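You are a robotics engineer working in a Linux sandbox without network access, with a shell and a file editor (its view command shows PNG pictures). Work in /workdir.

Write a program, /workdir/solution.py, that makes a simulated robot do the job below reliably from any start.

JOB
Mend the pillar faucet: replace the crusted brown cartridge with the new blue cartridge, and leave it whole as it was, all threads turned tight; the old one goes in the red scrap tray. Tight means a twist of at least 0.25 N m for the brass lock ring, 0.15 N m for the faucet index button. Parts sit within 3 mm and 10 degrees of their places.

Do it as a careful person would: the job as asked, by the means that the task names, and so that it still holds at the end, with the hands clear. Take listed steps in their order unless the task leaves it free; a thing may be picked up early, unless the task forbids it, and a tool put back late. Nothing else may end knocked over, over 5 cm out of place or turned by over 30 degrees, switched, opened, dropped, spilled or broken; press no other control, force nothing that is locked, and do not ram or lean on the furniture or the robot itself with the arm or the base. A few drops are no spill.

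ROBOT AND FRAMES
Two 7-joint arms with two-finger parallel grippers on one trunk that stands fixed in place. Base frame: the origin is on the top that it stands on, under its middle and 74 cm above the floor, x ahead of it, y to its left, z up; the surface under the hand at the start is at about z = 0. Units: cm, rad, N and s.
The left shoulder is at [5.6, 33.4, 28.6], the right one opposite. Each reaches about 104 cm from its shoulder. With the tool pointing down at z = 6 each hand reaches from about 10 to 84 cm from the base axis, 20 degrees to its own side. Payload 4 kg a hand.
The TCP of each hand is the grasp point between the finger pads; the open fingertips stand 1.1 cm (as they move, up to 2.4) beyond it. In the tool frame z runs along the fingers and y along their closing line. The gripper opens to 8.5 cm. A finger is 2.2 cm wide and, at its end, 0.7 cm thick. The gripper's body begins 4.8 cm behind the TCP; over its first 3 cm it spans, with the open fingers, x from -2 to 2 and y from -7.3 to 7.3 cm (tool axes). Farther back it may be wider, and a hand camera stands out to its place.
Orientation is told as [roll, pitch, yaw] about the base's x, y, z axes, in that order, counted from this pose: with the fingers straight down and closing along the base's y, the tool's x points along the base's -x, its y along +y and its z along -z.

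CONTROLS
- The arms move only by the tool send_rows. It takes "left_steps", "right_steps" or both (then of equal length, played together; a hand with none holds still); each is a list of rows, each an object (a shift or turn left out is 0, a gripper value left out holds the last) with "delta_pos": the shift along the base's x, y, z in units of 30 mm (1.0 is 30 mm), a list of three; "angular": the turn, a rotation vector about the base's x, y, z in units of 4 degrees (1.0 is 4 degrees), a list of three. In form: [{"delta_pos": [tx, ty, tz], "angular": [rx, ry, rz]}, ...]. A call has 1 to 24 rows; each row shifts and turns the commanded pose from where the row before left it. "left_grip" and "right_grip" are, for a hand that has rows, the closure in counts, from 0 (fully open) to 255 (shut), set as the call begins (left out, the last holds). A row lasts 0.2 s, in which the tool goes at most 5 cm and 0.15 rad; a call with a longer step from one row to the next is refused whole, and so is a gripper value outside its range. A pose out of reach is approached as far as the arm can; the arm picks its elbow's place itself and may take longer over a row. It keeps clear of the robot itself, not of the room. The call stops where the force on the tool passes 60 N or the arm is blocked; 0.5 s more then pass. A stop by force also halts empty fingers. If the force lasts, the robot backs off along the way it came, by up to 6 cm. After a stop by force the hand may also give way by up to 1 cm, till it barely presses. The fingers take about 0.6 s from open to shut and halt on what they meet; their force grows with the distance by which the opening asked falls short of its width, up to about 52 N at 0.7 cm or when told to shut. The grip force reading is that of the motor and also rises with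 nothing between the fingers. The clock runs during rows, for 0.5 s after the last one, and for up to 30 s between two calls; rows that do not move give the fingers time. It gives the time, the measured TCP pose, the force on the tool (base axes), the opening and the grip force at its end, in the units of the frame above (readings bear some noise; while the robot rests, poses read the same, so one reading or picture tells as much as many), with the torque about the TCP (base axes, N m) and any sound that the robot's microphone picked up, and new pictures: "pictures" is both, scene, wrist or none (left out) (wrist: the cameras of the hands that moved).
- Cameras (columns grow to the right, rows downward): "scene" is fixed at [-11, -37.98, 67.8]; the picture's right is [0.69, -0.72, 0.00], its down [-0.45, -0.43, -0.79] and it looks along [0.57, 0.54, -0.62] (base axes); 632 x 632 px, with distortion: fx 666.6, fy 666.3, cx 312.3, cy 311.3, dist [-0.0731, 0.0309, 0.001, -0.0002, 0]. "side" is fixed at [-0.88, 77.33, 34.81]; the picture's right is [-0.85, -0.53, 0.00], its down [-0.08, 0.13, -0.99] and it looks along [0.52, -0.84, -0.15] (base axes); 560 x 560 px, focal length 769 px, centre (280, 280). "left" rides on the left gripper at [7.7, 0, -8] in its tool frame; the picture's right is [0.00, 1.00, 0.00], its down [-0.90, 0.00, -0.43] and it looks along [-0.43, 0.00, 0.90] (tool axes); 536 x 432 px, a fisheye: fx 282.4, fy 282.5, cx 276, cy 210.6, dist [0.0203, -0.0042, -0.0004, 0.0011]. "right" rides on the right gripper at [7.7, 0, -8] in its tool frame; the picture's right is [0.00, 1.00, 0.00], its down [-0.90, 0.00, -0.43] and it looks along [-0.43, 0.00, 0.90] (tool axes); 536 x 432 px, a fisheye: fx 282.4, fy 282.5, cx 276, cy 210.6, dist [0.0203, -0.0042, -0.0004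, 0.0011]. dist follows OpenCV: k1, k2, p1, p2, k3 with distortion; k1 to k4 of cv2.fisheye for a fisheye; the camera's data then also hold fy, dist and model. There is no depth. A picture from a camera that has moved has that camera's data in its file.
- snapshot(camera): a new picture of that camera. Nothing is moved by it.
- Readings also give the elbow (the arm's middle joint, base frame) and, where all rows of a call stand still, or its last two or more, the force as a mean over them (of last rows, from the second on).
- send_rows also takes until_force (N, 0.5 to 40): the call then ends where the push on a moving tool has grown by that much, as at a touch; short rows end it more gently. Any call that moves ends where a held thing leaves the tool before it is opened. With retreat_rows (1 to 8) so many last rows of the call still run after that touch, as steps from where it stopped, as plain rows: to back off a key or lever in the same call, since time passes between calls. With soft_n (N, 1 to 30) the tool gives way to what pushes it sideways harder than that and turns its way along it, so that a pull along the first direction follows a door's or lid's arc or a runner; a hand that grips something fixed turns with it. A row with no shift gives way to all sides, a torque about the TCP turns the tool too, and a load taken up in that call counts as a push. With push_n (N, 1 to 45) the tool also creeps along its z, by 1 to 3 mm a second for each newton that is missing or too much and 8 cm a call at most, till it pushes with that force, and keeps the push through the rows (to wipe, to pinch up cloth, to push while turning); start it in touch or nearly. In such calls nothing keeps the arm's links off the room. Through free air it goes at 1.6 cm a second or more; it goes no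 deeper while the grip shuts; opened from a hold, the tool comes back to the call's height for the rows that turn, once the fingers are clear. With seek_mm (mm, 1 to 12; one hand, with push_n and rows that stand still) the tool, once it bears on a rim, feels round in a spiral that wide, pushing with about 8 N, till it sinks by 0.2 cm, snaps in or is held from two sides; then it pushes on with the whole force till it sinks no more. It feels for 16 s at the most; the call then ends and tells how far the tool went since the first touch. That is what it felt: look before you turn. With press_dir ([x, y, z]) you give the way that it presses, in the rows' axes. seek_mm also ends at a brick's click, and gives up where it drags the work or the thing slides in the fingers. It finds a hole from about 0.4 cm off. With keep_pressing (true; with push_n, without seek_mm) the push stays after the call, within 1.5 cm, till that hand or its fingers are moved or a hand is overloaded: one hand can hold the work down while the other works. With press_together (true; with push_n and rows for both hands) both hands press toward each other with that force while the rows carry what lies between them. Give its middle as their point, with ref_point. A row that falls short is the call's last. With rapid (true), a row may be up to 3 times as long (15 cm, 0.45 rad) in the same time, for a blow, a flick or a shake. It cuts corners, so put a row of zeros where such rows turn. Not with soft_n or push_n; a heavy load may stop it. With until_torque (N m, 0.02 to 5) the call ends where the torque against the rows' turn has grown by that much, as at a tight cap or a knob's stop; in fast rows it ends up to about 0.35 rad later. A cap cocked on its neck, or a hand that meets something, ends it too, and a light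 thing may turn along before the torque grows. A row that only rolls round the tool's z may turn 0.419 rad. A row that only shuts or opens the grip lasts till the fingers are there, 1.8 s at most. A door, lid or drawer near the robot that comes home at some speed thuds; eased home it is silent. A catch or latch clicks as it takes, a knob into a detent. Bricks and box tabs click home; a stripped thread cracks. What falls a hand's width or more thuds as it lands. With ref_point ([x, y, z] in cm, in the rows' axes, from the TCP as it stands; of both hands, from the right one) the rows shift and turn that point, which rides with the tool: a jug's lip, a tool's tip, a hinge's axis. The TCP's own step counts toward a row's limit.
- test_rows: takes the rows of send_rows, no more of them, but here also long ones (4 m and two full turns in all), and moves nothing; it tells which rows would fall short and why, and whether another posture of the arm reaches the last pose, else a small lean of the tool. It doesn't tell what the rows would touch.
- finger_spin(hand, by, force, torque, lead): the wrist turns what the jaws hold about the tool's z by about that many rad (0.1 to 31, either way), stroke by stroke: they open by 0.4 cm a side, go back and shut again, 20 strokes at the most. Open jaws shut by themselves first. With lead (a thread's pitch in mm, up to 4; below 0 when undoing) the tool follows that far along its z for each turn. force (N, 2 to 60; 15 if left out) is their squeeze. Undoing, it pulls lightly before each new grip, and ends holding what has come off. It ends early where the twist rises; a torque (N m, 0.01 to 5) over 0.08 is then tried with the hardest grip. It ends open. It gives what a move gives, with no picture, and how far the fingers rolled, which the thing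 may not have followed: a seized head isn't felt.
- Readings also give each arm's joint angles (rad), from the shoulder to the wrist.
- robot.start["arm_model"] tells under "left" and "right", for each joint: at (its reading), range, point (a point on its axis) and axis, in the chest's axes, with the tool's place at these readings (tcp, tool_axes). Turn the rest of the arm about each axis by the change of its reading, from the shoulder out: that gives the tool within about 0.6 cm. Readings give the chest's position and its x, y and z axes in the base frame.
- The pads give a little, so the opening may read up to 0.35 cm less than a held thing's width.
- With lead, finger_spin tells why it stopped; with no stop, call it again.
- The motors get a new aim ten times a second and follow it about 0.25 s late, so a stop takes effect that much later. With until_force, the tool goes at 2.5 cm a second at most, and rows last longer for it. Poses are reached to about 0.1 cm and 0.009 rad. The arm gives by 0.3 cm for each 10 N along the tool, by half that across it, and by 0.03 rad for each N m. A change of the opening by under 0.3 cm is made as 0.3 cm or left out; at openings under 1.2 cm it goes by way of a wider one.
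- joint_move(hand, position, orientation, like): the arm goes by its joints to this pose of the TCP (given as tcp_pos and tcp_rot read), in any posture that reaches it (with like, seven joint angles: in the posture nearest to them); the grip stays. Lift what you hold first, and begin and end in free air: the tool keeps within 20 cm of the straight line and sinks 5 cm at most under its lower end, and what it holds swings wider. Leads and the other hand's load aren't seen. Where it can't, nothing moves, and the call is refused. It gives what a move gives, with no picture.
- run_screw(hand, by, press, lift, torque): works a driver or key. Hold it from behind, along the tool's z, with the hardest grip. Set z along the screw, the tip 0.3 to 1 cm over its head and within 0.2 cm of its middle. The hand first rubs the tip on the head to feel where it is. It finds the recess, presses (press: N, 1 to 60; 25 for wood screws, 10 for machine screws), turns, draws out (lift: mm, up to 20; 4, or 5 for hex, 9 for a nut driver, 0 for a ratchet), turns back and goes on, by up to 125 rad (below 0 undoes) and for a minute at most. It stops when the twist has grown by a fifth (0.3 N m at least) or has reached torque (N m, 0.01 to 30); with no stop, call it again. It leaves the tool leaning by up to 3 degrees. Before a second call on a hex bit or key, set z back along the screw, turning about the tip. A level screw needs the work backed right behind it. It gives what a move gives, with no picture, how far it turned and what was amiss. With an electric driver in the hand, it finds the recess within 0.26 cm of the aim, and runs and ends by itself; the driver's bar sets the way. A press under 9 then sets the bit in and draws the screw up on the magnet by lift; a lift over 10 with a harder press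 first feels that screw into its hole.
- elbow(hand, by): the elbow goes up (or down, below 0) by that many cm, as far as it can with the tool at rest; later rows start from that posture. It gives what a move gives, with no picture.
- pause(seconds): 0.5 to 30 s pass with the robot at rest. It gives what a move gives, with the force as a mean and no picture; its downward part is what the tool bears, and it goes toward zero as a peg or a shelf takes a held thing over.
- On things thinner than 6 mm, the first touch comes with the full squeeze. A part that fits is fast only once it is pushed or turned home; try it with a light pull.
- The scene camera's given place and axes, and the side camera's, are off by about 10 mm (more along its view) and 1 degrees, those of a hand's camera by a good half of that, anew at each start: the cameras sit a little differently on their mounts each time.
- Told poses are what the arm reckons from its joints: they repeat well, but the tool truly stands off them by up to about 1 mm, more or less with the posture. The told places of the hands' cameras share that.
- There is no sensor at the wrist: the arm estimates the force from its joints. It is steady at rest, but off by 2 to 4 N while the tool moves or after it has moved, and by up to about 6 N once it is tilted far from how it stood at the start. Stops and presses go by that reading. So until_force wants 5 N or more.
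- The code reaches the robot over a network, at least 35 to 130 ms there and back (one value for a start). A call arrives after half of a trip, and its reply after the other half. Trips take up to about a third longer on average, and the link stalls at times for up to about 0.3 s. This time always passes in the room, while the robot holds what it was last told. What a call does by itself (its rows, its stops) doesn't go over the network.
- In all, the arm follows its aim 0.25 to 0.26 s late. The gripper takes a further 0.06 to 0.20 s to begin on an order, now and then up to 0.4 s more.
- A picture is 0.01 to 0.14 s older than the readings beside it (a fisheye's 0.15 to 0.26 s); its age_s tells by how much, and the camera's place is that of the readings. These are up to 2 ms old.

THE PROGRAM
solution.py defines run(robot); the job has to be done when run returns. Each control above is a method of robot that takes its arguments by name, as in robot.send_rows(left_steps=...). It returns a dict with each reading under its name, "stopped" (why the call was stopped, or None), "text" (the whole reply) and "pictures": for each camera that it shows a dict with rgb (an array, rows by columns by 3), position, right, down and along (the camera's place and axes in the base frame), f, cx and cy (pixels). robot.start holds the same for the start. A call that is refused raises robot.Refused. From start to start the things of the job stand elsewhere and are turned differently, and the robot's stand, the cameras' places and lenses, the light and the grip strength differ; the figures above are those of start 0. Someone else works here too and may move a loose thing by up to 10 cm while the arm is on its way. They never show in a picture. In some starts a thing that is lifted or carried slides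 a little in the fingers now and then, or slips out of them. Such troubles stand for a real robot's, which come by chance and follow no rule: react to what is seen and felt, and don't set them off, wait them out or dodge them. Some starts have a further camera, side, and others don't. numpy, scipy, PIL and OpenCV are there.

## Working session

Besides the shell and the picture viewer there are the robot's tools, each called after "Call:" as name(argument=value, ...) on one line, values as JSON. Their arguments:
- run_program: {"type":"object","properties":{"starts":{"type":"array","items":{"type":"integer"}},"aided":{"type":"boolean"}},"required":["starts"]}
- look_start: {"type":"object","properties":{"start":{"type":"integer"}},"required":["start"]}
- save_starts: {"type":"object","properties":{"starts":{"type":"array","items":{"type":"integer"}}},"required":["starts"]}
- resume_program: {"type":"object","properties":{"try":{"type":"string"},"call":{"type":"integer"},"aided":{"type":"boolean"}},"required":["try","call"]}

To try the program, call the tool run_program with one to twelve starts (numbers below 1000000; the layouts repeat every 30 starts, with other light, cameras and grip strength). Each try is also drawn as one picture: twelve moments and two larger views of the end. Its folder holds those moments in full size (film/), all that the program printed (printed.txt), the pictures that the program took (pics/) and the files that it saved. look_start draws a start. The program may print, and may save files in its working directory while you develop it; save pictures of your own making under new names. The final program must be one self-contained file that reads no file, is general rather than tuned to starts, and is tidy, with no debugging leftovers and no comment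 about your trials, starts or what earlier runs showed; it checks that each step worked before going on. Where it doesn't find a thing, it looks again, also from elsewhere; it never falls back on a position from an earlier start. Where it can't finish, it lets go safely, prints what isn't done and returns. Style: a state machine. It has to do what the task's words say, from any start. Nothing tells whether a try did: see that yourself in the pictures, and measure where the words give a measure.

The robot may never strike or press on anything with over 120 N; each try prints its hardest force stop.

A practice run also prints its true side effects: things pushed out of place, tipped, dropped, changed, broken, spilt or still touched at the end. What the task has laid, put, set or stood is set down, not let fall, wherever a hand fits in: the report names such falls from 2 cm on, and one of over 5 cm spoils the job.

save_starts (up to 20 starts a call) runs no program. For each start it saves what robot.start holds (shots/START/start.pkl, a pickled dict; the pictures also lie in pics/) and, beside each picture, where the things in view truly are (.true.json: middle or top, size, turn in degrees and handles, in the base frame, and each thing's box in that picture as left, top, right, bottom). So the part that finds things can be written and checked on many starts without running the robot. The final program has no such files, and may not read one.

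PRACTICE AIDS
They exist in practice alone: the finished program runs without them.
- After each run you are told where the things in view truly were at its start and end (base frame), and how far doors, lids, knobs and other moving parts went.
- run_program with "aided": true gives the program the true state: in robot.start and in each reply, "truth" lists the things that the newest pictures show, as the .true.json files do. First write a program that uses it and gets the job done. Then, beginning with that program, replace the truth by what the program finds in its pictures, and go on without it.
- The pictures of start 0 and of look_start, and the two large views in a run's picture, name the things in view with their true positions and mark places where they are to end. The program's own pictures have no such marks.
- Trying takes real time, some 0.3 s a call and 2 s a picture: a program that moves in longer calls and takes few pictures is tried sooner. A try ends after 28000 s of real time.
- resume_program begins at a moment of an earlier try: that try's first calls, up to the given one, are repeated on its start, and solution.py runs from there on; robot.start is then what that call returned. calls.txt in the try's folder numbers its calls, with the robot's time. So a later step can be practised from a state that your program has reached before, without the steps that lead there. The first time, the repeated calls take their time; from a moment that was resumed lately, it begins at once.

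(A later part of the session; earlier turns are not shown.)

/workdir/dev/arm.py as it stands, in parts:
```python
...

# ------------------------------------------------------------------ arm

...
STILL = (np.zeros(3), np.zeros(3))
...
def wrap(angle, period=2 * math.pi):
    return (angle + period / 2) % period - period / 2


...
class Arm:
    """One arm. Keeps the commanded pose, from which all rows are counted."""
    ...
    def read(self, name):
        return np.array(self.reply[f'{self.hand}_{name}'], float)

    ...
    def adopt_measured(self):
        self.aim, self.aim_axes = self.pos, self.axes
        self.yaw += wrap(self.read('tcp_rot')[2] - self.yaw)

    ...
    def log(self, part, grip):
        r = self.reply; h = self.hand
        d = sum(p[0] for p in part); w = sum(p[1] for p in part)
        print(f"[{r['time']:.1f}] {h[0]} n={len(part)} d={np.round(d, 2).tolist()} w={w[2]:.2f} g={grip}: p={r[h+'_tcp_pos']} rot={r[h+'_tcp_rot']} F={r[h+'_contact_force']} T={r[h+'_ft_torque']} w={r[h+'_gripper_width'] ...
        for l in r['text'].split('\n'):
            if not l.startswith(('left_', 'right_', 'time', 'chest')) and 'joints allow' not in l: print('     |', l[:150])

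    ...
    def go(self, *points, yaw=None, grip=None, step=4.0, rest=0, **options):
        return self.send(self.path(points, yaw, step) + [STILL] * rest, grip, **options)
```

Call:
run_program(starts=[1,3,4,7,8,11,13,14,15,19,20,21], aided=true)

```text
start 1: the program crashed; ended at 5 s after 3 calls; force stops 0; side effects: none; picture: runs/018_start1/film.png
truly, at the start (base frame, cm): pillar faucet on its stone block middle [27.2, 10.9, 5.4], turned -92.0 degrees; new blue cartridge middle [22.6, 31.0, 4.8], turned 138.0 degrees; cross handle middle [27.2, 8.9, 12.8], turned -92.0 degrees; faucet bell shroud middle [27.2, 8.9, 10.3], turned -92.0 degrees; faucet index button middle [27.2, 8.9, 14.4], turned -92.0 degrees; crusted brown cartridge middle [27.2, 8.9, 10.7], turned -92.0 degrees; red scrap tray top [29.5, -5.1, 1.2], turned -87.0 degrees; red scrap tray middle [29.5, -5.1, 2.0], turned -87.0 degrees; faucet leaflet middle [61.5, 2.4, 13.3], turned -89.0 degrees; left sliding door middle [80.0, 17.0, 29.5], slid to 51.9 (shut 0.0, open 51.9); grey work board middle [32.0, 12.1, 0.4], turned -87.0 degrees
truly, at the end (base frame, cm): pillar faucet on its stone block middle [27.2, 10.9, 5.4], turned -92.0 degrees; new blue cartridge middle [22.6, 31.0, 4.8], turned 138.0 degrees; cross handle middle [27.2, 8.9, 12.8], turned -92.0 degrees; faucet bell shroud middle [27.2, 8.9, 10.3], turned -92.0 degrees; faucet index button middle [27.2, 8.9, 14.4], turned -92.0 degrees; crusted brown cartridge middle [27.2, 8.9, 10.7], turned -92.0 degrees; red scrap tray top [29.5, -5.1, 1.2], turned -87.0 degrees; grey work board middle [32.0, 12.1, 0.4], turned -87.0 degrees; red scrap tray middle [29.5, -5.1, 2.0], turned -87.0 degrees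; faucet leaflet middle [61.5, 2.4, 13.3], turned -89.0 degrees
truly, parts that move: left sliding door slides from 0 (shut) to 519 (open) mm: 519 at the start, 519 to 519 on the way, 519 at the end
[2.8] l n=7 d=[-12.1 23.93 6.52] w=0.00 g=None: p=[36.0 59.93 36.01] rot=[0.0 0.0 -0.002] F=[1.1 0.2 1.2] T=[0.01 0.17 0.03] w=8.51 gf=0.0 j7=-2.19
[4.8] r n=6 d=[-7.86 15.44 -1.95] w=0.00 g=None: p=[28.95 8.04 32.0] rot=[0.0 0.0 0.0] F=[-2.8 -0.4 1.2] T=[0.17 -0.49 -0.04] w=8.51 gf=0.1 j7=1.972
Traceback (most recent call last):
  File "solution.py", line 128, in run
    snap(a, 'o')
    ~~~~^^^^^^^^
  File "solution.py", line 118, in snap
    d = dict(pic); d['tcp'] = np.array(r['right_tcp_pos']); d['rot'] = r['right_tcp_rot']; d['truth'] = r.get('truth'); d['w'] = r['right_gripper_width']
                                       ~^^^^^^^^^^^^^^^^^
KeyError: 'right_tcp_pos'

start 3: the program crashed; ended at 5 s after 3 calls; force stops 0; side effects: none; picture: runs/018_start3/film.png
truly, at the start (base frame, cm): pillar faucet on its stone block middle [32.9, 11.3, 5.4], turned -115.0 degrees; new blue cartridge middle [23.4, 26.8, 4.8], turned 47.0 degrees; cross handle middle [32.0, 9.5, 12.8], turned -115.0 degrees; faucet bell shroud middle [32.0, 9.5, 10.3], turned -115.0 degrees; faucet index button middle [32.0, 9.5, 14.4], turned -115.0 degrees; red scrap tray top [26.5, -4.9, 1.2], turned -95.0 degrees; faucet leaflet middle [61.2, 15.4, 13.3], turned -88.0 degrees; grey work board middle [31.5, 11.8, 0.4], turned -95.0 degrees; red scrap tray middle [26.5, -4.9, 2.0], turned -95.0 degrees; left sliding door middle [80.0, 17.0, 29.5], slid to 51.9 (shut 0.0, open 51.9)
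truly, at the end (base frame, cm): pillar faucet on its stone block middle [32.9, 11.3, 5.4], turned -115.0 degrees; new blue cartridge middle [23.4, 26.8, 4.8], turned 47.0 degrees; cross handle middle [32.0, 9.5, 12.8], turned -115.0 degrees; faucet bell shroud middle [32.0, 9.5, 10.3], turned -115.0 degrees; faucet index button middle [32.0, 9.5, 14.4], turned -115.0 degrees; red scrap tray top [26.5, -4.9, 1.2], turned -95.0 degrees; grey work board middle [31.5, 11.8, 0.4], turned -95.0 degrees; red scrap tray middle [26.5, -4.9, 2.0], turned -95.0 degrees; faucet leaflet middle [61.2, 15.4, 13.3], turned -88.0 degrees
truly, parts that move: left sliding door slides from 0 (shut) to 519 (open) mm: 519 at the start, 519 to 519 on the way, 519 at the end
[3.4] l n=10 d=[-3.36 36.15 6.41] w=0.00 g=None: p=[36.02 59.92 36.0] rot=[0.0 0.0 0.0] F=[1.9 -0.8 -1.6] T=[0.25 0.33 -0.15] w=8.52 gf=0.0 j7=2.92
[5.3] r n=7 d=[-7.92 15.02 -7.19] w=0.00 g=None: p=[28.93 8.03 32.01] rot=[0.0 0.002 -0.002] F=[0.7 -0.8 0.2] T=[0.15 0.18 -0.09] w=8.52 gf=0.0 j7=2.023
Traceback (most recent call last):
  File "solution.py", line 128, in run
    snap(a, 'o')
    ~~~~^^^^^^^^
  File "solution.py", line 118, in snap
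    d = dict(pic); d['tcp'] = np.array(r['right_tcp_pos']); d['rot'] = r['right_tcp_rot']; d['truth'] = r.get('truth'); d['w'] = r['right_gripper_width']
                                       ~^^^^^^^^^^^^^^^^^
KeyError: 'right_tcp_pos'

start 4: the program crashed; ended at 6 s after 3 calls; force stops 0; side effects: none; picture: runs/018_start4/film.png
truly, at the start (base frame, cm): pillar faucet on its stone block middle [29.7, 9.6, 5.4], turned -79.0 degrees; new blue cartridge middle [18.6, 23.0, 4.8], turned -77.0 degrees; cross handle middle [30.1, 7.7, 12.8], turned -79.0 degrees; faucet bell shroud middle [30.1, 7.7, 10.3], turned -79.0 degrees; faucet index button middle [30.1, 7.7, 14.4], turned -79.0 degrees; red scrap tray top [24.7, -8.0, 1.2], turned -88.0 degrees; left sliding door middle [75.0, 22.0, 29.5], slid to 51.9 (shut 0.0, open 51.9); faucet leaflet middle [54.7, 8.3, 13.3], turned -89.0 degrees; red scrap tray middle [24.7, -8.0, 2.0], turned -88.0 degrees; grey work board middle [27.7, 9.1, 0.4], turned -88.0 degrees
truly, at the end (base frame, cm): pillar faucet on its stone block middle [29.7, 9.6, 5.4], turned -79.0 degrees; new blue cartridge middle [18.6, 23.0, 4.8], turned -77.0 degrees; cross handle middle [30.1, 7.7, 12.8], turned -79.0 degrees; faucet bell shroud middle [30.1, 7.7, 10.3], turned -79.0 degrees; faucet index button middle [30.1, 7.7, 14.4], turned -79.0 degrees; red scrap tray top [24.7, -8.0, 1.2], turned -88.0 degrees; grey work board middle [27.7, 9.1, 0.4], turned -88.0 degrees; faucet leaflet middle [54.7, 8.3, 13.3], turned -89.0 degrees; red scrap tray middle [24.7, -8.0, 2.0], turned -88.0 degrees
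truly, parts that move: left sliding door slides from 0 (shut) to 519 (open) mm: 519 at the start, 519 to 519 on the way, 519 at the end
[3.3] l n=10 d=[-11.84 34.19 3.92] w=0.00 g=None: p=[36.17 59.92 35.99] rot=[0.0 0.0 0.0] F=[0.1 -0.2 1.9] T=[-0.03 0.19 -0.06] w=8.53 gf=0.2 j7=3.06
[5.5] r n=8 d=[-15.63 19.01 1.05] w=-0.00 g=None: p=[28.95 8.02 32.04] rot=[-0.002 0.0 0.002] F=[0.3 -1.5 -0.9] T=[0.17 0.16 0.03] w=8.53 gf=0.1 j7=1.855
Traceback (most recent call last):
  File "solution.py", line 128, in run
    snap(a, 'o')
    ~~~~^^^^^^^^
  File "solution.py", line 118, in snap
    d = dict(pic); d['tcp'] = np.array(r['right_tcp_pos']); d['rot'] = r['right_tcp_rot']; d['truth'] = r.get('truth'); d['w'] = r['right_gripper_width']
                                       ~^^^^^^^^^^^^^^^^^
KeyError: 'right_tcp_pos'

start 7: the program crashed; ended at 6 s after 3 calls; force stops 0; side effects: none; picture: runs/018_start7/film.png
truly, at the start (base frame, cm): pillar faucet on its stone block middle [29.0, 7.3, 5.4], turned -86.0 degrees; new blue cartridge middle [19.3, 5.5, 4.8], turned 176.0 degrees; cross handle middle [29.2, 5.3, 12.8], turned -86.0 degrees; faucet bell shroud middle [29.2, 5.3, 10.3], turned -86.0 degrees; faucet index button middle [29.2, 5.3, 14.4], turned -86.0 degrees; red scrap tray top [26.2, -12.3, 1.2], turned -88.0 degrees; faucet leaflet middle [56.3, 16.5, 13.3], turned -90.0 degrees; left sliding door middle [75.0, 17.0, 29.5], slid to 51.9 (shut 0.0, open 51.9); red scrap tray middle [26.2, -12.3, 2.0], turned -88.0 degrees; grey work board middle [29.0, 4.8, 0.4], turned -88.0 degrees
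truly, at the end (base frame, cm): pillar faucet on its stone block middle [29.0, 7.3, 5.4], turned -86.0 degrees; new blue cartridge middle [19.3, 5.5, 4.8], turned 176.0 degrees; cross handle middle [29.2, 5.3, 12.8], turned -86.0 degrees; faucet bell shroud middle [29.2, 5.3, 10.3], turned -86.0 degrees; faucet index button middle [29.2, 5.3, 14.4], turned -86.0 degrees; red scrap tray top [26.2, -12.3, 1.2], turned -88.0 degrees; grey work board middle [29.0, 4.8, 0.4], turned -88.0 degrees; faucet leaflet middle [56.3, 16.5, 13.3], turned -90.0 degrees; red scrap tray middle [26.2, -12.3, 2.0], turned -88.0 degrees
truly, parts that move: left sliding door slides from 0 (shut) to 519 (open) mm: 519 at the start, 519 to 519 on the way, 519 at the end
[3.7] l n=11 d=[-12.52 35.49 6.52] w=-0.00 g=None: p=[36.08 59.91 35.99] rot=[0.002 0.0 -0.002] F=[2.2 -0.1 -2.2] T=[-0.16 0.31 -0.04] w=8.53 gf=0.0 j7=3.06
[6.3] r n=10 d=[-14.03 24.25 0.24] w=0.00 g=None: p=[29.03 8.02 31.95] rot=[0.0 -0.004 -0.003] F=[-0.1 -0.1 1.2] T=[0.11 0.1 -0.1] w=8.53 gf=0.0 j7=1.782
Traceback (most recent call last):
  File "solution.py", line 128, in run
    snap(a, 'o')
    ~~~~^^^^^^^^
  File "solution.py", line 118, in snap
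    d = dict(pic); d['tcp'] = np.array(r['right_tcp_pos']); d['rot'] = r['right_tcp_rot']; d['truth'] = r.get('truth'); d['w'] = r['right_gripper_width']
                                       ~^^^^^^^^^^^^^^^^^
KeyError: 'right_tcp_pos'

start 8: the program crashed; ended at 4 s after 3 calls; force stops 0; side effects: none; picture: runs/018_start8/film.png
truly, at the start (base frame, cm): pillar faucet on its stone block middle [31.2, 15.7, 5.4], turned -111.0 degrees; new blue cartridge middle [16.3, 22.9, 4.8], turned -153.0 degrees; cross handle middle [30.4, 13.8, 12.8], turned -111.0 degrees; faucet bell shroud middle [30.4, 13.8, 10.3], turned -111.0 degrees; faucet index button middle [30.4, 13.8, 14.4], turned -111.0 degrees; red scrap tray top [25.4, -2.2, 1.2], turned -89.0 degrees; faucet leaflet middle [54.5, 12.2, 13.3], turned -88.0 degrees; red scrap tray middle [25.4, -2.2, 2.0], turned -89.0 degrees; left sliding door middle [75.0, 17.0, 29.5], slid to 51.9 (shut 0.0, open 51.9); grey work board middle [28.7, 14.9, 0.4], turned -89.0 degrees
truly, at the end (base frame, cm): pillar faucet on its stone block middle [31.2, 15.7, 5.4], turned -111.0 degrees; new blue cartridge middle [16.3, 22.9, 4.8], turned -153.0 degrees; cross handle middle [30.4, 13.8, 12.8], turned -111.0 degrees; faucet bell shroud middle [30.4, 13.8, 10.3], turned -111.0 degrees; faucet index button middle [30.4, 13.8, 14.4], turned -111.0 degrees; red scrap tray top [25.4, -2.2, 1.2], turned -89.0 degrees; grey work board middle [28.7, 14.9, 0.4], turned -89.0 degrees; red scrap tray middle [25.4, -2.2, 2.0], turned -89.0 degrees; faucet leaflet middle [54.5, 12.2, 13.3], turned -88.0 degrees
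truly, parts that move: left sliding door slides from 0 (shut) to 519 (open) mm: 519 at the start, 519 to 519 on the way, 519 at the end
[2.5] l n=6 d=[-11.48 19.05 3.76] w=0.00 g=None: p=[36.05 59.95 36.05] rot=[0.0 0.0 0.0] F=[-1.0 0.5 0.5] T=[-0.16 -0.25 0.0] w=8.53 gf=0.1 j7=-2.204
[3.9] r n=4 d=[-8.6 7.47 -1.9] w=0.00 g=None: p=[28.97 8.0 32.0] rot=[-0.002 -0.002 -0.002] F=[-0.2 0.4 3.5] T=[0.02 0.13 0.0] w=8.53 gf=0.0 j7=2.058
Traceback (most recent call last):
  File "solution.py", line 128, in run
    snap(a, 'o')
    ~~~~^^^^^^^^
  File "solution.py", line 118, in snap
    d = dict(pic); d['tcp'] = np.array(r['right_tcp_pos']); d['rot'] = r['right_tcp_rot']; d['truth'] = r.get('truth'); d['w'] = r['right_gripper_width']
                                       ~^^^^^^^^^^^^^^^^^
KeyError: 'right_tcp_pos'

start 11: the program crashed; ended at 5 s after 3 calls; force stops 0; side effects: none; picture: runs/018_start11/film.png
truly, at the start (base frame, cm): pillar faucet on its stone block middle [31.1, 13.2, 5.4], turned -94.0 degrees; new blue cartridge middle [23.6, 37.1, 4.8], turned -125.0 degrees; cross handle middle [30.9, 11.2, 12.8], turned -94.0 degrees; faucet bell shroud middle [30.9, 11.2, 10.3], turned -94.0 degrees; faucet index button middle [30.9, 11.2, 14.4], turned -94.0 degrees; red scrap tray top [23.9, -3.4, 1.2], turned -94.0 degrees; faucet leaflet middle [56.0, 12.2, 13.3], turned -88.0 degrees; red scrap tray middle [23.9, -3.4, 2.0], turned -94.0 degrees; grey work board middle [28.5, 13.3, 0.4], turned -94.0 degrees; left sliding door middle [75.0, 17.0, 29.5], slid to 51.9 (shut 0.0, open 51.9)
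truly, at the end (base frame, cm): pillar faucet on its stone block middle [31.1, 13.2, 5.4], turned -94.0 degrees; new blue cartridge middle [23.6, 37.1, 4.8], turned -125.0 degrees; cross handle middle [30.9, 11.2, 12.8], turned -94.0 degrees; faucet bell shroud middle [30.9, 11.2, 10.3], turned -94.0 degrees; faucet index button middle [30.9, 11.2, 14.4], turned -94.0 degrees; red scrap tray top [23.9, -3.4, 1.2], turned -94.0 degrees; grey work board middle [28.5, 13.3, 0.4], turned -94.0 degrees; red scrap tray middle [23.9, -3.4, 2.0], turned -94.0 degrees; faucet leaflet middle [56.0, 12.2, 13.3], turned -88.0 degrees
truly, parts that move: left sliding door slides from 0 (shut) to 519 (open) mm: 519 at the start, 519 to 519 on the way, 519 at the end
[3.0] l n=8 d=[-4.97 24.18 6.76] w=0.00 g=None: p=[36.06 59.92 36.04] rot=[0.0 0.0 0.002] F=[0.4 -0.4 -0.2] T=[-0.06 -0.21 0.24] w=8.51 gf=0.1 j7=3.019
[4.5] r n=5 d=[-8.59 10.13 -1.21] w=0.00 g=None: p=[28.92 8.04 32.01] rot=[0.0 0.0 0.0] F=[1.3 0.4 -1.0] T=[0.02 0.2 0.12] w=8.51 gf=0.2 j7=2.054
Traceback (most recent call last):
  File "solution.py", line 128, in run
    snap(a, 'o')
    ~~~~^^^^^^^^
  File "solution.py", line 118, in snap
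    d = dict(pic); d['tcp'] = np.array(r['right_tcp_pos']); d['rot'] = r['right_tcp_rot']; d['truth'] = r.get('truth'); d['w'] = r['right_gripper_width']
                                       ~^^^^^^^^^^^^^^^^^
KeyError: 'right_tcp_pos'

start 13: the program crashed; ended at 11 s after 3 calls; force stops 0; side effects: none; picture: runs/018_start13/film.png
truly, at the start (base frame, cm): pillar faucet on its stone block middle [18.9, -0.7, 5.4], turned -83.0 degrees; new blue cartridge middle [16.7, 12.0, 4.8], turned 38.0 degrees; cross handle middle [19.1, -2.7, 12.8], turned -83.0 degrees; faucet bell shroud middle [19.1, -2.7, 10.3], turned -83.0 degrees; faucet index button middle [19.1, -2.7, 14.4], turned -83.0 degrees; red scrap tray top [21.0, -17.7, 1.2], turned -87.0 degrees; faucet leaflet middle [51.1, -9.2, 13.3], turned -91.0 degrees; left sliding door middle [70.0, 2.0, 29.5], slid to 51.9 (shut 0.0, open 51.9); grey work board middle [23.7, -0.6, 0.4], turned -87.0 degrees; red scrap tray middle [21.0, -17.7, 2.0], turned -87.0 degrees
truly, at the end (base frame, cm): pillar faucet on its stone block middle [18.9, -0.7, 5.4], turned -83.0 degrees; new blue cartridge middle [16.7, 12.0, 4.8], turned 38.0 degrees; cross handle middle [19.1, -2.7, 12.8], turned -83.0 degrees; faucet bell shroud middle [19.1, -2.7, 10.3], turned -83.0 degrees; faucet index button middle [19.1, -2.7, 14.4], turned -83.0 degrees; red scrap tray top [21.0, -17.7, 1.2], turned -87.0 degrees; grey work board middle [23.7, -0.6, 0.4], turned -87.0 degrees; faucet leaflet middle [51.1, -9.2, 13.3], turned -91.0 degrees; red scrap tray middle [21.0, -17.7, 2.0], turned -87.0 degrees; left sliding door middle [70.0, 2.0, 29.5], slid to 51.9 (shut 0.0, open 51.9)
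truly, parts that move: left sliding door slides from 0 (shut) to 519 (open) mm: 519 at the start, 519 to 519 on the way, 519 at the end
[6.6] l n=14 d=[-1.26 55.03 4.85] w=0.00 g=None: p=[36.04 59.95 36.12] rot=[0.0 0.0 0.0] F=[0.9 -0.3 -0.2] T=[0.11 0.21 -0.13] w=8.51 gf=0.1 j7=2.974
[10.4] r n=11 d=[-6.48 37.2 -5.92] w=0.00 g=None: p=[28.98 8.09 31.99] rot=[-0.002 0.0 0.0] F=[-0.3 -2.6 0.8] T=[0.4 -0.1 0.09] w=8.51 gf=0.1 j7=2.416
Traceback (most recent call last):
  File "solution.py", line 128, in run
    snap(a, 'o')
    ~~~~^^^^^^^^
  File "solution.py", line 118, in snap
    d = dict(pic); d['tcp'] = np.array(r['right_tcp_pos']); d['rot'] = r['right_tcp_rot']; d['truth'] = r.get('truth'); d['w'] = r['right_gripper_width']
                                       ~^^^^^^^^^^^^^^^^^
KeyError: 'right_tcp_pos'

start 14: the program crashed; ended at 9 s after 3 calls; force stops 0; side effects: none; picture: runs/018_start14/film.png
truly, at the start (base frame, cm): pillar faucet on its stone block middle [34.6, -6.9, 5.4], turned -90.0 degrees; new blue cartridge middle [25.8, 15.4, 4.8], turned 132.0 degrees; cross handle middle [34.6, -8.9, 12.8], turned -90.0 degrees; faucet bell shroud middle [34.6, -8.9, 10.3], turned -90.0 degrees; faucet index button middle [34.6, -8.9, 14.4], turned -90.0 degrees; red scrap tray top [28.5, -22.1, 1.2], turned -94.0 degrees; faucet leaflet middle [61.9, -7.8, 13.3], turned -91.0 degrees; left sliding door middle [80.0, 2.0, 29.5], slid to 51.9 (shut 0.0, open 51.9); grey work board middle [33.0, -5.4, 0.4], turned -94.0 degrees; red scrap tray middle [28.5, -22.1, 2.0], turned -94.0 degrees
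truly, at the end (base frame, cm): pillar faucet on its stone block middle [34.6, -6.9, 5.4], turned -90.0 degrees; new blue cartridge middle [25.8, 15.4, 4.8], turned 132.0 degrees; cross handle middle [34.6, -8.9, 12.8], turned -90.0 degrees; faucet bell shroud middle [34.6, -8.9, 10.3], turned -90.0 degrees; faucet index button middle [34.6, -8.9, 14.4], turned -90.0 degrees; red scrap tray top [28.5, -22.1, 1.2], turned -94.0 degrees; grey work board middle [33.0, -5.4, 0.4], turned -94.0 degrees; red scrap tray middle [28.5, -22.1, 2.0], turned -94.0 degrees; faucet leaflet middle [61.9, -7.8, 13.3], turned -91.0 degrees
truly, parts that move: left sliding door slides from 0 (shut) to 519 (open) mm: 519 at the start, 519 to 519 on the way, 519 at the end
[4.8] l n=15 d=[-18.18 55.92 6.53] w=0.00 g=None: p=[36.1 59.96 36.07] rot=[0.0 0.0 -0.002] F=[0.6 1.5 1.5] T=[-0.24 0.12 -0.09] w=8.52 gf=0.1 j7=3.058
[8.5] r n=17 d=[-20.9 52.24 -2.03] w=0.00 g=None: p=[31.33 2.05 32.07] rot=[0.004 0.0 0.003] F=[1.4 -1.1 1.1] T=[-0.03 -0.15 0.07] w=8.52 gf=0.0 j7=-3.061
     | right hand out of reach, approached as far as the arm can: row 15 (row 15: joint 6, 7 at its end (1 is at the shoulder); short by 2.6 cm and 0.0 rad)
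Traceback (most recent call last):
  File "solution.py", line 128, in run
    snap(a, 'o')
    ~~~~^^^^^^^^
  File "solution.py", line 118, in snap
    d = dict(pic); d['tcp'] = np.array(r['right_tcp_pos']); d['rot'] = r['right_tcp_rot']; d['truth'] = r.get('truth'); d['w'] = r['right_gripper_width']
                                       ~^^^^^^^^^^^^^^^^^
KeyError: 'right_tcp_pos'

start 15: the program crashed; ended at 9 s after 3 calls; force stops 0; side effects: none; picture: runs/018_start15/film.png
truly, at the start (base frame, cm): pillar faucet on its stone block middle [20.9, -1.8, 5.4], turned -99.0 degrees; new blue cartridge middle [18.0, 12.6, 4.8], turned 110.0 degrees; cross handle middle [20.6, -3.7, 12.8], turned -99.0 degrees; faucet bell shroud middle [20.6, -3.7, 10.3], turned -99.0 degrees; faucet index button middle [20.6, -3.7, 14.4], turned -99.0 degrees; red scrap tray top [20.8, -17.4, 1.2], turned -89.0 degrees; left sliding door middle [70.0, 2.0, 29.5], slid to 51.9 (shut 0.0, open 51.9); faucet leaflet middle [50.9, -5.2, 13.3], turned -92.0 degrees; red scrap tray middle [20.8, -17.4, 2.0], turned -89.0 degrees
truly, at the end (base frame, cm): pillar faucet on its stone block middle [20.9, -1.8, 5.4], turned -99.0 degrees; new blue cartridge middle [18.0, 12.6, 4.8], turned 110.0 degrees; cross handle middle [20.6, -3.7, 12.8], turned -99.0 degrees; faucet bell shroud middle [20.6, -3.7, 10.3], turned -99.0 degrees; faucet index button middle [20.6, -3.7, 14.4], turned -99.0 degrees; red scrap tray top [20.8, -17.4, 1.2], turned -89.0 degrees; grey work board middle [24.0, -0.4, 0.4], turned -89.0 degrees; faucet leaflet middle [50.9, -5.2, 13.3], turned -92.0 degrees; red scrap tray middle [20.8, -17.4, 2.0], turned -89.0 degrees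; left sliding door middle [70.0, 2.0, 29.5], slid to 51.9 (shut 0.0, open 51.9)
truly, parts that move: left sliding door slides from 0 (shut) to 519 (open) mm: 519 at the start, 519 to 519 on the way, 519 at the end
[5.1] l n=14 d=[-9.43 53.13 -3.99] w=0.00 g=None: p=[36.13 60.03 35.92] rot=[0.002 0.0 0.0] F=[-0.2 0.0 0.6] T=[0.09 -0.05 0.06] w=8.53 gf=0.0 j7=3.06
[9.1] r n=11 d=[-5.7 38.13 -7.65] w=-0.00 g=None: p=[29.03 7.99 32.04] rot=[0.0 0.0 0.002] F=[2.2 -0.2 -1.8] T=[0.0 0.49 0.05] w=8.53 gf=0.0 j7=2.375
Traceback (most recent call last):
  File "solution.py", line 128, in run
    snap(a, 'o')
    ~~~~^^^^^^^^
  File "solution.py", line 118, in snap
    d = dict(pic); d['tcp'] = np.array(r['right_tcp_pos']); d['rot'] = r['right_tcp_rot']; d['truth'] = r.get('truth'); d['w'] = r['right_gripper_width']
                                       ~^^^^^^^^^^^^^^^^^
KeyError: 'right_tcp_pos'

start 19: the program crashed; ended at 6 s after 3 calls; force stops 0; side effects: none; picture: runs/018_start19/film.png
truly, at the start (base frame, cm): pillar faucet on its stone block middle [23.2, 8.8, 5.4], turned -89.0 degrees; new blue cartridge middle [31.2, 30.3, 4.8], turned 24.0 degrees; cross handle middle [23.2, 6.8, 12.8], turned -89.0 degrees; faucet bell shroud middle [23.2, 6.8, 10.3], turned -89.0 degrees; faucet index button middle [23.2, 6.8, 14.4], turned -89.0 degrees; red scrap tray top [23.5, -8.4, 1.2], turned -94.0 degrees; red scrap tray middle [23.5, -8.4, 2.0], turned -94.0 degrees; faucet leaflet middle [55.9, 6.9, 13.3], turned -91.0 degrees; grey work board middle [28.1, 8.3, 0.4], turned -94.0 degrees; left sliding door middle [75.0, 12.0, 29.5], slid to 51.9 (shut 0.0, open 51.9)
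truly, at the end (base frame, cm): pillar faucet on its stone block middle [23.2, 8.8, 5.4], turned -89.0 degrees; new blue cartridge middle [31.2, 30.3, 4.8], turned 24.0 degrees; cross handle middle [23.2, 6.8, 12.8], turned -89.0 degrees; faucet bell shroud middle [23.2, 6.8, 10.3], turned -89.0 degrees; faucet index button middle [23.2, 6.8, 14.4], turned -89.0 degrees; red scrap tray top [23.5, -8.4, 1.2], turned -94.0 degrees; grey work board middle [28.1, 8.3, 0.4], turned -94.0 degrees; red scrap tray middle [23.5, -8.4, 2.0], turned -94.0 degrees; faucet leaflet middle [55.9, 6.9, 13.3], turned -91.0 degrees
truly, parts that move: left sliding door slides from 0 (shut) to 519 (open) mm: 519 at the start, 519 to 519 on the way, 519 at the end
[4.3] l n=11 d=[3.25 41.42 -2.62] w=0.00 g=None: p=[36.07 60.07 36.12] rot=[0.0 0.0 0.002] F=[-0.2 0.2 -0.1] T=[0.01 -0.08 -0.03] w=8.53 gf=0.0 j7=3.063
[6.1] r n=6 d=[-7.55 16.92 -2.15] w=0.00 g=None: p=[28.95 8.01 32.01] rot=[-0.002 0.0 0.0] F=[0.0 -0.8 0.2] T=[0.24 -0.06 -0.15] w=8.53 gf=0.1 j7=1.93
Traceback (most recent call last):
  File "solution.py", line 128, in run
    snap(a, 'o')
    ~~~~^^^^^^^^
  File "solution.py", line 118, in snap
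    d = dict(pic); d['tcp'] = np.array(r['right_tcp_pos']); d['rot'] = r['right_tcp_rot']; d['truth'] = r.get('truth'); d['w'] = r['right_gripper_width']
                                       ~^^^^^^^^^^^^^^^^^
KeyError: 'right_tcp_pos'

start 20: the program crashed; ended at 5 s after 3 calls; force stops 0; side effects: none; picture: runs/018_start20/film.png
truly, at the start (base frame, cm): pillar faucet on its stone block middle [28.1, 9.8, 5.4], turned -68.0 degrees; new blue cartridge middle [16.3, 10.2, 4.8], turned -96.0 degrees; cross handle middle [28.8, 7.9, 12.8], turned -68.0 degrees; faucet bell shroud middle [28.8, 7.9, 10.3], turned -68.0 degrees; faucet index button middle [28.8, 7.9, 14.4], turned -68.0 degrees; red scrap tray top [25.1, -7.8, 1.2], turned -86.0 degrees; faucet leaflet middle [55.0, 20.7, 13.3], turned -91.0 degrees; left sliding door middle [75.0, 22.0, 29.5], slid to 51.9 (shut 0.0, open 51.9); red scrap tray middle [25.1, -7.8, 2.0], turned -86.0 degrees; grey work board middle [27.3, 9.4, 0.4], turned -86.0 degrees
truly, at the end (base frame, cm): pillar faucet on its stone block middle [28.1, 9.8, 5.4], turned -68.0 degrees; new blue cartridge middle [16.3, 10.2, 4.8], turned -96.0 degrees; cross handle middle [28.8, 7.9, 12.8], turned -68.0 degrees; faucet bell shroud middle [28.8, 7.9, 10.3], turned -68.0 degrees; faucet index button middle [28.8, 7.9, 14.4], turned -68.0 degrees; red scrap tray top [25.1, -7.8, 1.2], turned -86.0 degrees; grey work board middle [27.3, 9.4, 0.4], turned -86.0 degrees; red scrap tray middle [25.1, -7.8, 2.0], turned -86.0 degrees; faucet leaflet middle [55.0, 20.7, 13.3], turned -91.0 degrees
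truly, parts that move: left sliding door slides from 0 (shut) to 519 (open) mm: 519 at the start, 519 to 519 on the way, 519 at the end
[3.1] l n=9 d=[-8.97 29.45 -0.41] w=0.00 g=None: p=[36.04 59.93 36.06] rot=[0.003 0.004 -0.002] F=[0.3 -3.0 0.7] T=[0.36 -0.05 0.0] w=8.53 gf=0.0 j7=3.061
[5.2] r n=7 d=[-7.02 18.78 -6.07] w=0.00 g=None: p=[28.94 8.01 31.99] rot=[0.0 0.0 0.0] F=[0.8 -1.2 0.3] T=[0.44 0.07 0.06] w=8.53 gf=0.0 j7=1.897
Traceback (most recent call last):
  File "solution.py", line 128, in run
    snap(a, 'o')
    ~~~~^^^^^^^^
  File "solution.py", line 118, in snap
    d = dict(pic); d['tcp'] = np.array(r['right_tcp_pos']); d['rot'] = r['right_tcp_rot']; d['truth'] = r.get('truth'); d['w'] = r['right_gripper_width']
                                       ~^^^^^^^^^^^^^^^^^
KeyError: 'right_tcp_pos'

start 21: the program crashed; ended at 5 s after 3 calls; force stops 0; side effects: none; picture: runs/018_start21/film.png
truly, at the start (base frame, cm): pillar faucet on its stone block middle [27.5, 9.0, 5.4], turned -110.0 degrees; new blue cartridge middle [15.7, 19.7, 4.8], turned 165.0 degrees; cross handle middle [26.8, 7.2, 12.8], turned -110.0 degrees; faucet bell shroud middle [26.8, 7.2, 10.3], turned -110.0 degrees; faucet index button middle [26.8, 7.2, 14.4], turned -110.0 degrees; red scrap tray top [24.4, -7.2, 1.2], turned -90.0 degrees; left sliding door middle [75.0, 12.0, 29.5], slid to 51.9 (shut 0.0, open 51.9); faucet leaflet middle [55.6, 2.3, 13.3], turned -94.0 degrees; red scrap tray middle [24.4, -7.2, 2.0], turned -90.0 degrees; grey work board middle [28.0, 9.8, 0.4], turned -90.0 degrees
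truly, at the end (base frame, cm): pillar faucet on its stone block middle [27.5, 9.0, 5.4], turned -110.0 degrees; new blue cartridge middle [15.7, 19.7, 4.8], turned 165.0 degrees; cross handle middle [26.8, 7.2, 12.8], turned -110.0 degrees; faucet bell shroud middle [26.8, 7.2, 10.3], turned -110.0 degrees; faucet index button middle [26.8, 7.2, 14.4], turned -110.0 degrees; red scrap tray top [24.4, -7.2, 1.2], turned -90.0 degrees; grey work board middle [28.0, 9.8, 0.4], turned -90.0 degrees; red scrap tray middle [24.4, -7.2, 2.0], turned -90.0 degrees; faucet leaflet middle [55.6, 2.3, 13.3], turned -94.0 degrees
truly, parts that move: left sliding door slides from 0 (shut) to 519 (open) mm: 519 at the start, 519 to 519 on the way, 519 at the end
[3.2] l n=9 d=[-10.98 32.66 -1.12] w=0.00 g=None: p=[36.08 59.94 36.04] rot=[0.0 0.0 0.0] F=[-0.3 -1.8 0.8] T=[0.07 0.02 0.04] w=8.51 gf=0.2 j7=3.06
[5.3] r n=7 d=[-7.71 16.17 -3.27] w=0.00 g=None: p=[29.01 8.01 32.03] rot=[-0.004 -0.002 0.0] F=[0.3 0.4 -0.6] T=[0.07 -0.13 -0.02] w=8.51 gf=0.1 j7=1.941
Traceback (most recent call last):
  File "solution.py", line 128, in run
    snap(a, 'o')
    ~~~~^^^^^^^^
  File "solution.py", line 118, in snap
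    d = dict(pic); d['tcp'] = np.array(r['right_tcp_pos']); d['rot'] = r['right_tcp_rot']; d['truth'] = r.get('truth'); d['w'] = r['right_gripper_width']
                                       ~^^^^^^^^^^^^^^^^^
KeyError: 'right_tcp_pos'
```

```bash
cd /workdir; ls runs
```

```text
003_start0
004_start0
005_start0
006_start0
007_start0
008_start0
009_start0
010_start0
011_start0
012_start0
013_start0
014_start0
015_start0
016_start0
017_start0
018_start1
018_start11
018_start13
018_start14
018_start15
018_start19
018_start20
018_start21
018_start3
018_start4
018_start7
018_start8
```

```bash
cd /workdir && cat > dev/post.py <<'EOF'
import pickle, numpy as np
for s in range(30):
    d = pickle.load(open(f'shots/{s}/start.pkl','rb'))
    print(s, 'R', np.round(d['right_tcp_pos']).astype(int).tolist(), np.round(d['right_joint angles'],1).tolist(), 'L', np.round(d['left_tcp_pos']).astype(int).tolist(), np.round(d['left_joint angles'],1).tolist())
import json
print(json.dumps(d['arm_model']))
print([k for k in d])
print(d['chest position'], d['chest axes'])
EOF
python3 dev/post.py
```

```text
0 R [44, -12, 30] [0.0, 0.4, -0.7, 1.5, 0.2, 1.4, 2.4] L [45, 30, 38] [-0.8, 0.5, -1.4, 1.4, 0.5, 1.7, 2.6]
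1 R [37, -7, 34] [0.5, 0.2, -0.2, 1.5, 0.1, 1.4, 2.4] L [48, 36, 29] [0.4, 0.3, 0.7, 1.6, -0.2, 1.3, -2.8]
2 R [36, -9, 38] [0.4, 0.2, -0.4, 1.4, 0.1, 1.6, 2.4] L [44, 31, 29] [-0.9, 0.6, -1.4, 1.7, 0.6, 1.4, 2.5]
3 R [37, -7, 39] [0.6, 0.2, -0.1, 1.3, 0.0, 1.6, 2.4] L [39, 24, 30] [2.3, -0.6, 1.4, 1.8, 0.6, 1.5, 2.1]
4 R [45, -11, 31] [0.1, 0.4, -0.6, 1.4, 0.2, 1.4, 2.4] L [48, 26, 32] [-0.6, 0.6, -1.3, 1.5, 0.5, 1.5, 2.5]
5 R [37, -7, 35] [0.8, 0.2, 0.1, 1.5, -0.0, 1.5, 2.5] L [38, 25, 32] [-0.5, 0.1, -0.8, 1.7, 0.1, 1.3, 2.8]
6 R [37, -7, 40] [0.7, 0.2, -0.0, 1.3, 0.0, 1.6, 2.4] L [40, 37, 38] [1.8, -0.5, 1.4, 1.6, 0.5, 1.6, 2.7]
7 R [43, -16, 32] [-0.2, 0.3, -0.8, 1.5, 0.2, 1.4, 2.5] L [49, 25, 29] [-0.3, 0.4, -0.7, 1.5, 0.3, 1.3, 2.7]
8 R [38, 1, 34] [0.8, 0.4, -0.0, 1.3, 0.0, 1.5, 2.3] L [47, 41, 32] [0.3, 0.3, 0.7, 1.5, -0.2, 1.4, -2.7]
9 R [44, -13, 34] [0.0, 0.4, -0.7, 1.4, 0.2, 1.5, 2.5] L [37, 27, 36] [2.1, -0.6, 1.2, 1.7, 0.5, 1.7, 2.2]
10 R [37, -4, 35] [0.7, 0.3, -0.0, 1.4, 0.0, 1.5, 2.4] L [42, 34, 33] [-1.0, 0.6, -1.6, 1.6, 0.6, 1.5, 2.5]
11 R [38, -2, 33] [0.8, 0.3, -0.0, 1.4, 0.0, 1.4, 2.4] L [41, 36, 29] [2.0, -0.7, 1.4, 1.8, 0.6, 1.5, 2.5]
12 R [42, -18, 33] [-0.3, 0.3, -1.0, 1.5, 0.3, 1.4, 2.5] L [42, 18, 35] [-0.0, 0.2, -0.6, 1.5, 0.1, 1.5, 2.6]
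13 R [35, -29, 38] [1.9, -0.5, 1.1, 1.7, 0.5, 1.7, 2.3] L [37, 5, 31] [0.6, 0.3, -0.1, 1.5, 0.0, 1.3, 2.4]
14 R [50, -44, 34] [0.4, 0.5, 1.1, 1.4, -0.4, 1.6, -2.5] L [54, 4, 29] [0.4, 0.7, -0.3, 1.0, 0.2, 1.5, 2.5]
15 R [35, -30, 40] [1.9, -0.5, 1.1, 1.7, 0.5, 1.7, 2.4] L [45, 7, 40] [0.4, 0.4, -0.3, 1.1, 0.1, 1.7, 2.5]
16 R [46, -6, 36] [0.5, 0.4, -0.2, 1.2, 0.1, 1.6, 2.5] L [44, 41, 37] [0.5, 0.2, 1.0, 1.5, -0.2, 1.5, -2.7]
17 R [41, -21, 36] [-0.6, 0.4, -1.3, 1.5, 0.3, 1.5, 2.4] L [43, 16, 32] [-0.1, 0.3, -0.7, 1.5, 0.2, 1.4, 2.5]
18 R [36, -10, 39] [0.4, 0.2, -0.3, 1.4, 0.1, 1.6, 2.4] L [34, 17, 39] [0.4, 0.0, -0.2, 1.6, 0.0, 1.6, 2.6]
19 R [37, -9, 34] [0.4, 0.2, -0.3, 1.5, 0.1, 1.4, 2.4] L [33, 19, 39] [0.4, -0.0, -0.1, 1.6, -0.0, 1.5, 2.7]
20 R [36, -11, 38] [0.3, 0.2, -0.4, 1.5, 0.1, 1.5, 2.4] L [45, 31, 36] [-0.8, 0.5, -1.5, 1.4, 0.5, 1.6, 2.5]
21 R [37, -8, 35] [0.4, 0.2, -0.3, 1.5, 0.1, 1.5, 2.4] L [47, 27, 37] [-0.6, 0.5, -1.2, 1.3, 0.4, 1.6, 2.6]
22 R [48, -26, 32] [-0.6, 0.6, -1.4, 1.5, 0.6, 1.5, 2.4] L [44, 15, 33] [0.1, 0.3, -0.4, 1.5, 0.1, 1.4, 2.6]
23 R [36, -10, 36] [0.4, 0.2, -0.3, 1.5, 0.1, 1.5, 2.4] L [40, 22, 35] [-0.7, 0.5, -1.5, 1.6, 0.5, 1.5, 2.3]
24 R [37, -9, 38] [0.4, 0.2, -0.3, 1.4, 0.1, 1.5, 2.4] L [36, 29, 39] [-1.6, -0.3, -1.3, 1.6, -0.3, 1.6, -2.8]
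25 R [43, -17, 34] [-0.2, 0.3, -0.8, 1.5, 0.2, 1.4, 2.5] L [48, 32, 29] [-0.8, 0.7, -1.4, 1.5, 0.7, 1.5, 2.5]
26 R [36, -10, 39] [0.4, 0.2, -0.3, 1.4, 0.1, 1.6, 2.4] L [38, 26, 36] [2.2, -0.7, 1.2, 1.7, 0.6, 1.7, 2.1]
27 R [45, -10, 29] [0.2, 0.4, -0.6, 1.4, 0.2, 1.3, 2.4] L [39, 25, 35] [-0.4, 0.1, -0.8, 1.6, 0.1, 1.4, 2.8]
28 R [41, -21, 34] [-0.5, 0.3, -1.1, 1.6, 0.3, 1.4, 2.5] L [36, 12, 38] [0.3, 0.2, -0.4, 1.5, 0.1, 1.5, 2.5]
29 R [37, -4, 33] [0.7, 0.3, -0.1, 1.5, 0.0, 1.4, 2.4] L [38, 25, 38] [-0.9, 0.5, -1.7, 1.6, 0.5, 1.6, 2.3]
{"left": {"at": [-0.87005, 0.49218, -1.7092, 1.56591, 0.48904, 1.63939, 2.32059], "range": [[-3.05433, 3.05433], [-2.19911, 2.19911], [-3.05433, 3.05433], [0.03491, 2.53073], [-3.05433, 3.05433], [-2.04204, 2.04204], [-3.05433, 3.05433]], "point": [[6.0, 33.0, -12.83], [5.59, 33.35, 0.0], [11.51, 41.36, 18.54], [17.5, 48.59, 37.38], [31.25, 33.01, 39.13], [38.44, 25.27, 39.87], [38.45, 25.25, 23.12]], "axis": [[0.0, 0.0, -1.0], [-0.7644, 0.6448, 0.0], [0.3047, 0.3613, 0.8813], [0.6683, 0.5782, -0.4681], [0.6801, -0.7298, 0.0696], [0.7315, 0.6818, 0.0006], [0.0011, -0.0003, -1.0]], "slides": [false, false, false, false, false, false, false], "tcp": [38.46, 25.25, 8.92], "tool_axes": [[-1.0, -0.0005, -0.0011], [-0.0005, 1.0, -0.0003], [0.0011, -0.0003, -1.0]]}, "right": {"at": [0.65328, 0.28728, -0.12113, 1.45578, 0.03456, 1.40028, 2.36614], "range": [[-3.05433, 3.05433], [-2.19911, 2.19911], [-3.05433, 3.05433], [0.03491, 2.53073], [-3.05433, 3.05433], [-2.04204, 2.04204], [-3.05433, 3.05433]], "point": [[6.0, -33.0, -12.83], [6.33, -33.43, 0.0], [11.45, -30.31, 20.18], [15.74, -26.23, 40.38], [29.97, -11.39, 36.87], [37.41, -4.07, 35.07], [37.4, -4.05, 18.33]], "axis": [[0.0, 0.0, 1.0], [-0.6078, 0.7941, 0.0], [-0.225, -0.1723, -0.959],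 [-0.6954, 0.7178, 0.0342], [-0.7038, -0.6899, 0.1694], [-0.7, 0.7142, 0.0002], [0.0, -0.0003, 1.0]], "slides": [false, false, false, false, false, false, false], "tcp": [37.4, -4.05, 4.12], "tool_axes": [[-1.0, 0.0002, 0.0], [0.0002, 1.0, 0.0003], [0.0, 0.0003, -1.0]]}}
['stopped', 'text', 'time', 'left_tcp_pos', 'left_tcp_rot', 'left_contact_force', 'left_ft_torque', 'left_gripper_width', 'left_grip_force', 'left_joint angles', 'left_elbow', 'right_tcp_pos', 'right_tcp_rot', 'right_contact_force', 'right_ft_torque', 'right_gripper_width', 'right_grip_force', 'right_joint angles', 'right_elbow', 'chest position', 'chest axes', 'pictures', 'arm_model']
[0.02, 0.01, 28.57] [[1.0, -0.0004, 0.0], [0.0004, 1.0, 0.0], [0.0, 0.0, 1.0]]
```

```bash
cd /workdir && cat > dev/kin.py <<'EOF'
import pickle, numpy as np
from scipy.spatial.transform import Rotation as Rot
from scipy.optimize import least_squares
R0 = np.diag([-1.0, 1.0, -1.0])
class Kin:
    def __init__(s, start, hand):
        s.m = start['arm_model'][hand]; s.c = np.array(start['chest position'])
        s.lo, s.hi = np.array(s.m['range']).T
    def fk(s, q):
        m = s.m
        pts = np.vstack([m['point'], m['tcp']]).astype(float); ax = np.array(m['axis'], float); T = np.array(m['tool_axes']).T
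        for i in range(7):
            R = Rot.from_rotvec(ax[i] / np.linalg.norm(ax[i]) * (q[i] - m['at'][i])).as_matrix()
            pts[i+1:] = (pts[i+1:] - pts[i]) @ R.T + pts[i]; ax[i+1:] = ax[i+1:] @ R.T; T = R @ T
        return pts + s.c, T
    def ik(s, p, R, like, w=0.02):
        def f(q):
            P, T = s.fk(q)
            return np.r_[P[-1] - p, 30 * Rot.from_matrix(T @ R.T).as_rotvec(), w * (q - like)]
        r = least_squares(f, np.clip(like, s.lo + 0.06, s.hi - 0.06), bounds=(s.lo + 0.05, s.hi - 0.05))
        return r.x, np.abs(r.fun[:6]).max()
if __name__ == '__main__':
    np.set_printoptions(precision=2, suppress=True, linewidth=200)
    for st in range(30):
        d = pickle.load(open(f'shots/{st}/start.pkl', 'rb'))
        k = Kin(d, 'right'); q0 = np.array(d['right_joint angles'])
        q1, e = k.ik(np.array([29, 8, 32.]), R0, np.array([0.9, 0.3, -0.2, 1.4, 0.1, 1.45, 1.95]), w=0.1)
        path = np.array([k.fk(q0 + (q1 - q0) * t)[0] for t in np.linspace(0, 1, 30)])
        print(st, q1, round(e, 3), 'tcp x', path[:, -1, 0].min().round(), path[:, -1, 0].max().round(), 'z', path[:, -1, 2].min().round(), 'elbow', path[-1, 3])
EOF
python3 dev/kin.py | awk 'NR<4 || NR>12 && NR<18 || NR==23'
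```

```text
0 [ 0.91  0.4  -0.22  1.32  0.09  1.43  2.01] 0.0 tcp x 29.0 44.0 z 30.0 elbow [ 16.41 -20.47  67.41]
1 [ 0.91  0.4  -0.22  1.32  0.09  1.43  2.01] 0.0 tcp x 29.0 37.0 z 32.0 elbow [ 16.39 -20.46  67.37]
2 [ 0.91  0.4  -0.22  1.32  0.09  1.43  2.01] 0.0 tcp x 29.0 36.0 z 32.0 elbow [ 16.38 -20.46  67.37]
12 [ 0.91  0.4  -0.22  1.32  0.09  1.43  2.01] 0.0 tcp x 29.0 42.0 z 32.0 elbow [ 16.38 -20.45  67.37]
13 [ 0.91  0.4  -0.22  1.32  0.09  1.43  2.01] 0.0 tcp x 29.0 36.0 z 32.0 elbow [ 16.39 -20.47  67.4 ]
14 [ 0.91  0.4  -0.22  1.32  0.09  1.43  2.01] 0.0 tcp x 29.0 51.0 z 30.0 elbow [ 16.41 -20.46  67.37]
15 [ 0.91  0.4  -0.22  1.32  0.09  1.43  2.01] 0.0 tcp x 29.0 35.0 z 32.0 elbow [ 16.38 -20.45  67.39]
16 [ 0.91  0.4  -0.22  1.32  0.09  1.43  2.01] 0.0 tcp x 29.0 46.0 z 32.0 elbow [ 16.38 -20.45  67.37]
22 [ 0.91  0.4  -0.22  1.32  0.09  1.43  2.01] 0.0 tcp x 29.0 48.0 z 30.0 elbow [ 16.39 -20.47  67.38]
```

```bash
cd /workdir && python3 - <<'EOF'
s = open('dev/arm.py').read()
s = s.replace('''        print(f"[{r['time']:.1f}] {h[0]}''', '''        LOG(f"[{r['time']:.1f}] {h[0]}''').replace("print('     |', l[:150])", "LOG('     |', l[:150])")
s = s.replace("# ------------------------------------------------------------------ arm", '''def LOG(*a):
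    with open('my_log.txt', 'a') as f: print(*a, file=f)

# ------------------------------------------------------------------ arm''')
s += '''
    def take_posture(self, position, orientation, like):
        self.reply = self.robot.joint_move(hand=self.hand, position=list(position), orientation=list(orientation), like=list(like))
        self.log([STILL], None)
        self.yaw = orientation[2]
        self.adopt_measured()
'''
open('dev/arm.py','w').write(s)
EOF
cat > dev/e1.py <<'EOF'
import pickle
def snap(a, name):
    r = a.robot.snapshot(camera='right')
    pic = r['pictures']['right']
    d = dict(pic); d['tcp'] = a.pos; d['R'] = a.axes; d['truth'] = r.get('truth'); d['w'] = a.width
    pickle.dump(d, open(f'my_{name}.pkl', 'wb'))
    LOG('   snap', name, pic.get('age_s'), list(r), a.reply['right_joint angles'], a.reply['right_elbow'])
    for t in r.get('truth') or []:
        if 'centre' in t: a.known[t['name']] = t
def run(robot):
    a = Arm(robot, 'right'); b = Arm(robot, 'left')
    a.known = {t['name']: t for t in robot.start['truth'] if 'centre' in t}
    b.go((36, 60, 36))
    a.take_posture((29, 8, 32), (0, 0, 0), (0.91, 0.4, -0.22, 1.32, 0.09, 1.43, 2.01))
    snap(a, 'o')
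    F = a.known['faucet index button']['centre']
    for i, y in enumerate((0, -80, -160, -235)):
        a.go((F[0], F[1], 21), yaw=math.radians(y), rest=1)
        snap(a, f'c{i}')
    c = a.known['new blue cartridge']
    C = c['centre']
    a.go((C[0], C[1], 21), yaw=0, rest=1); snap(a, 'n0')
    az = math.atan2(C[1] - F[1], C[0] - F[0]) - math.pi   # yaw that points the camera away from the faucet
    y = az + wrap(math.radians(c['yaw'] + 90) - az, math.pi / 2)
    y = wrap(y + math.radians(115)) - math.radians(115)
    LOG('cart yaw', c['yaw'], 'tool', math.degrees(y))
    a.go((C[0], C[1], 21), (C[0], C[1], 12), yaw=y, rest=1); snap(a, 'n1')
    LOG(robot.test_rows(right_steps=[{'delta_pos': [0, 0, -3]}])['text'])
    a.go((C[0], C[1], 21))
    LOG({k: (v['centre'], v['yaw']) for k, v in a.known.items()})
EOF
cat dev/arm.py dev/e1.py > solution.py
```

```text
(no output)
```

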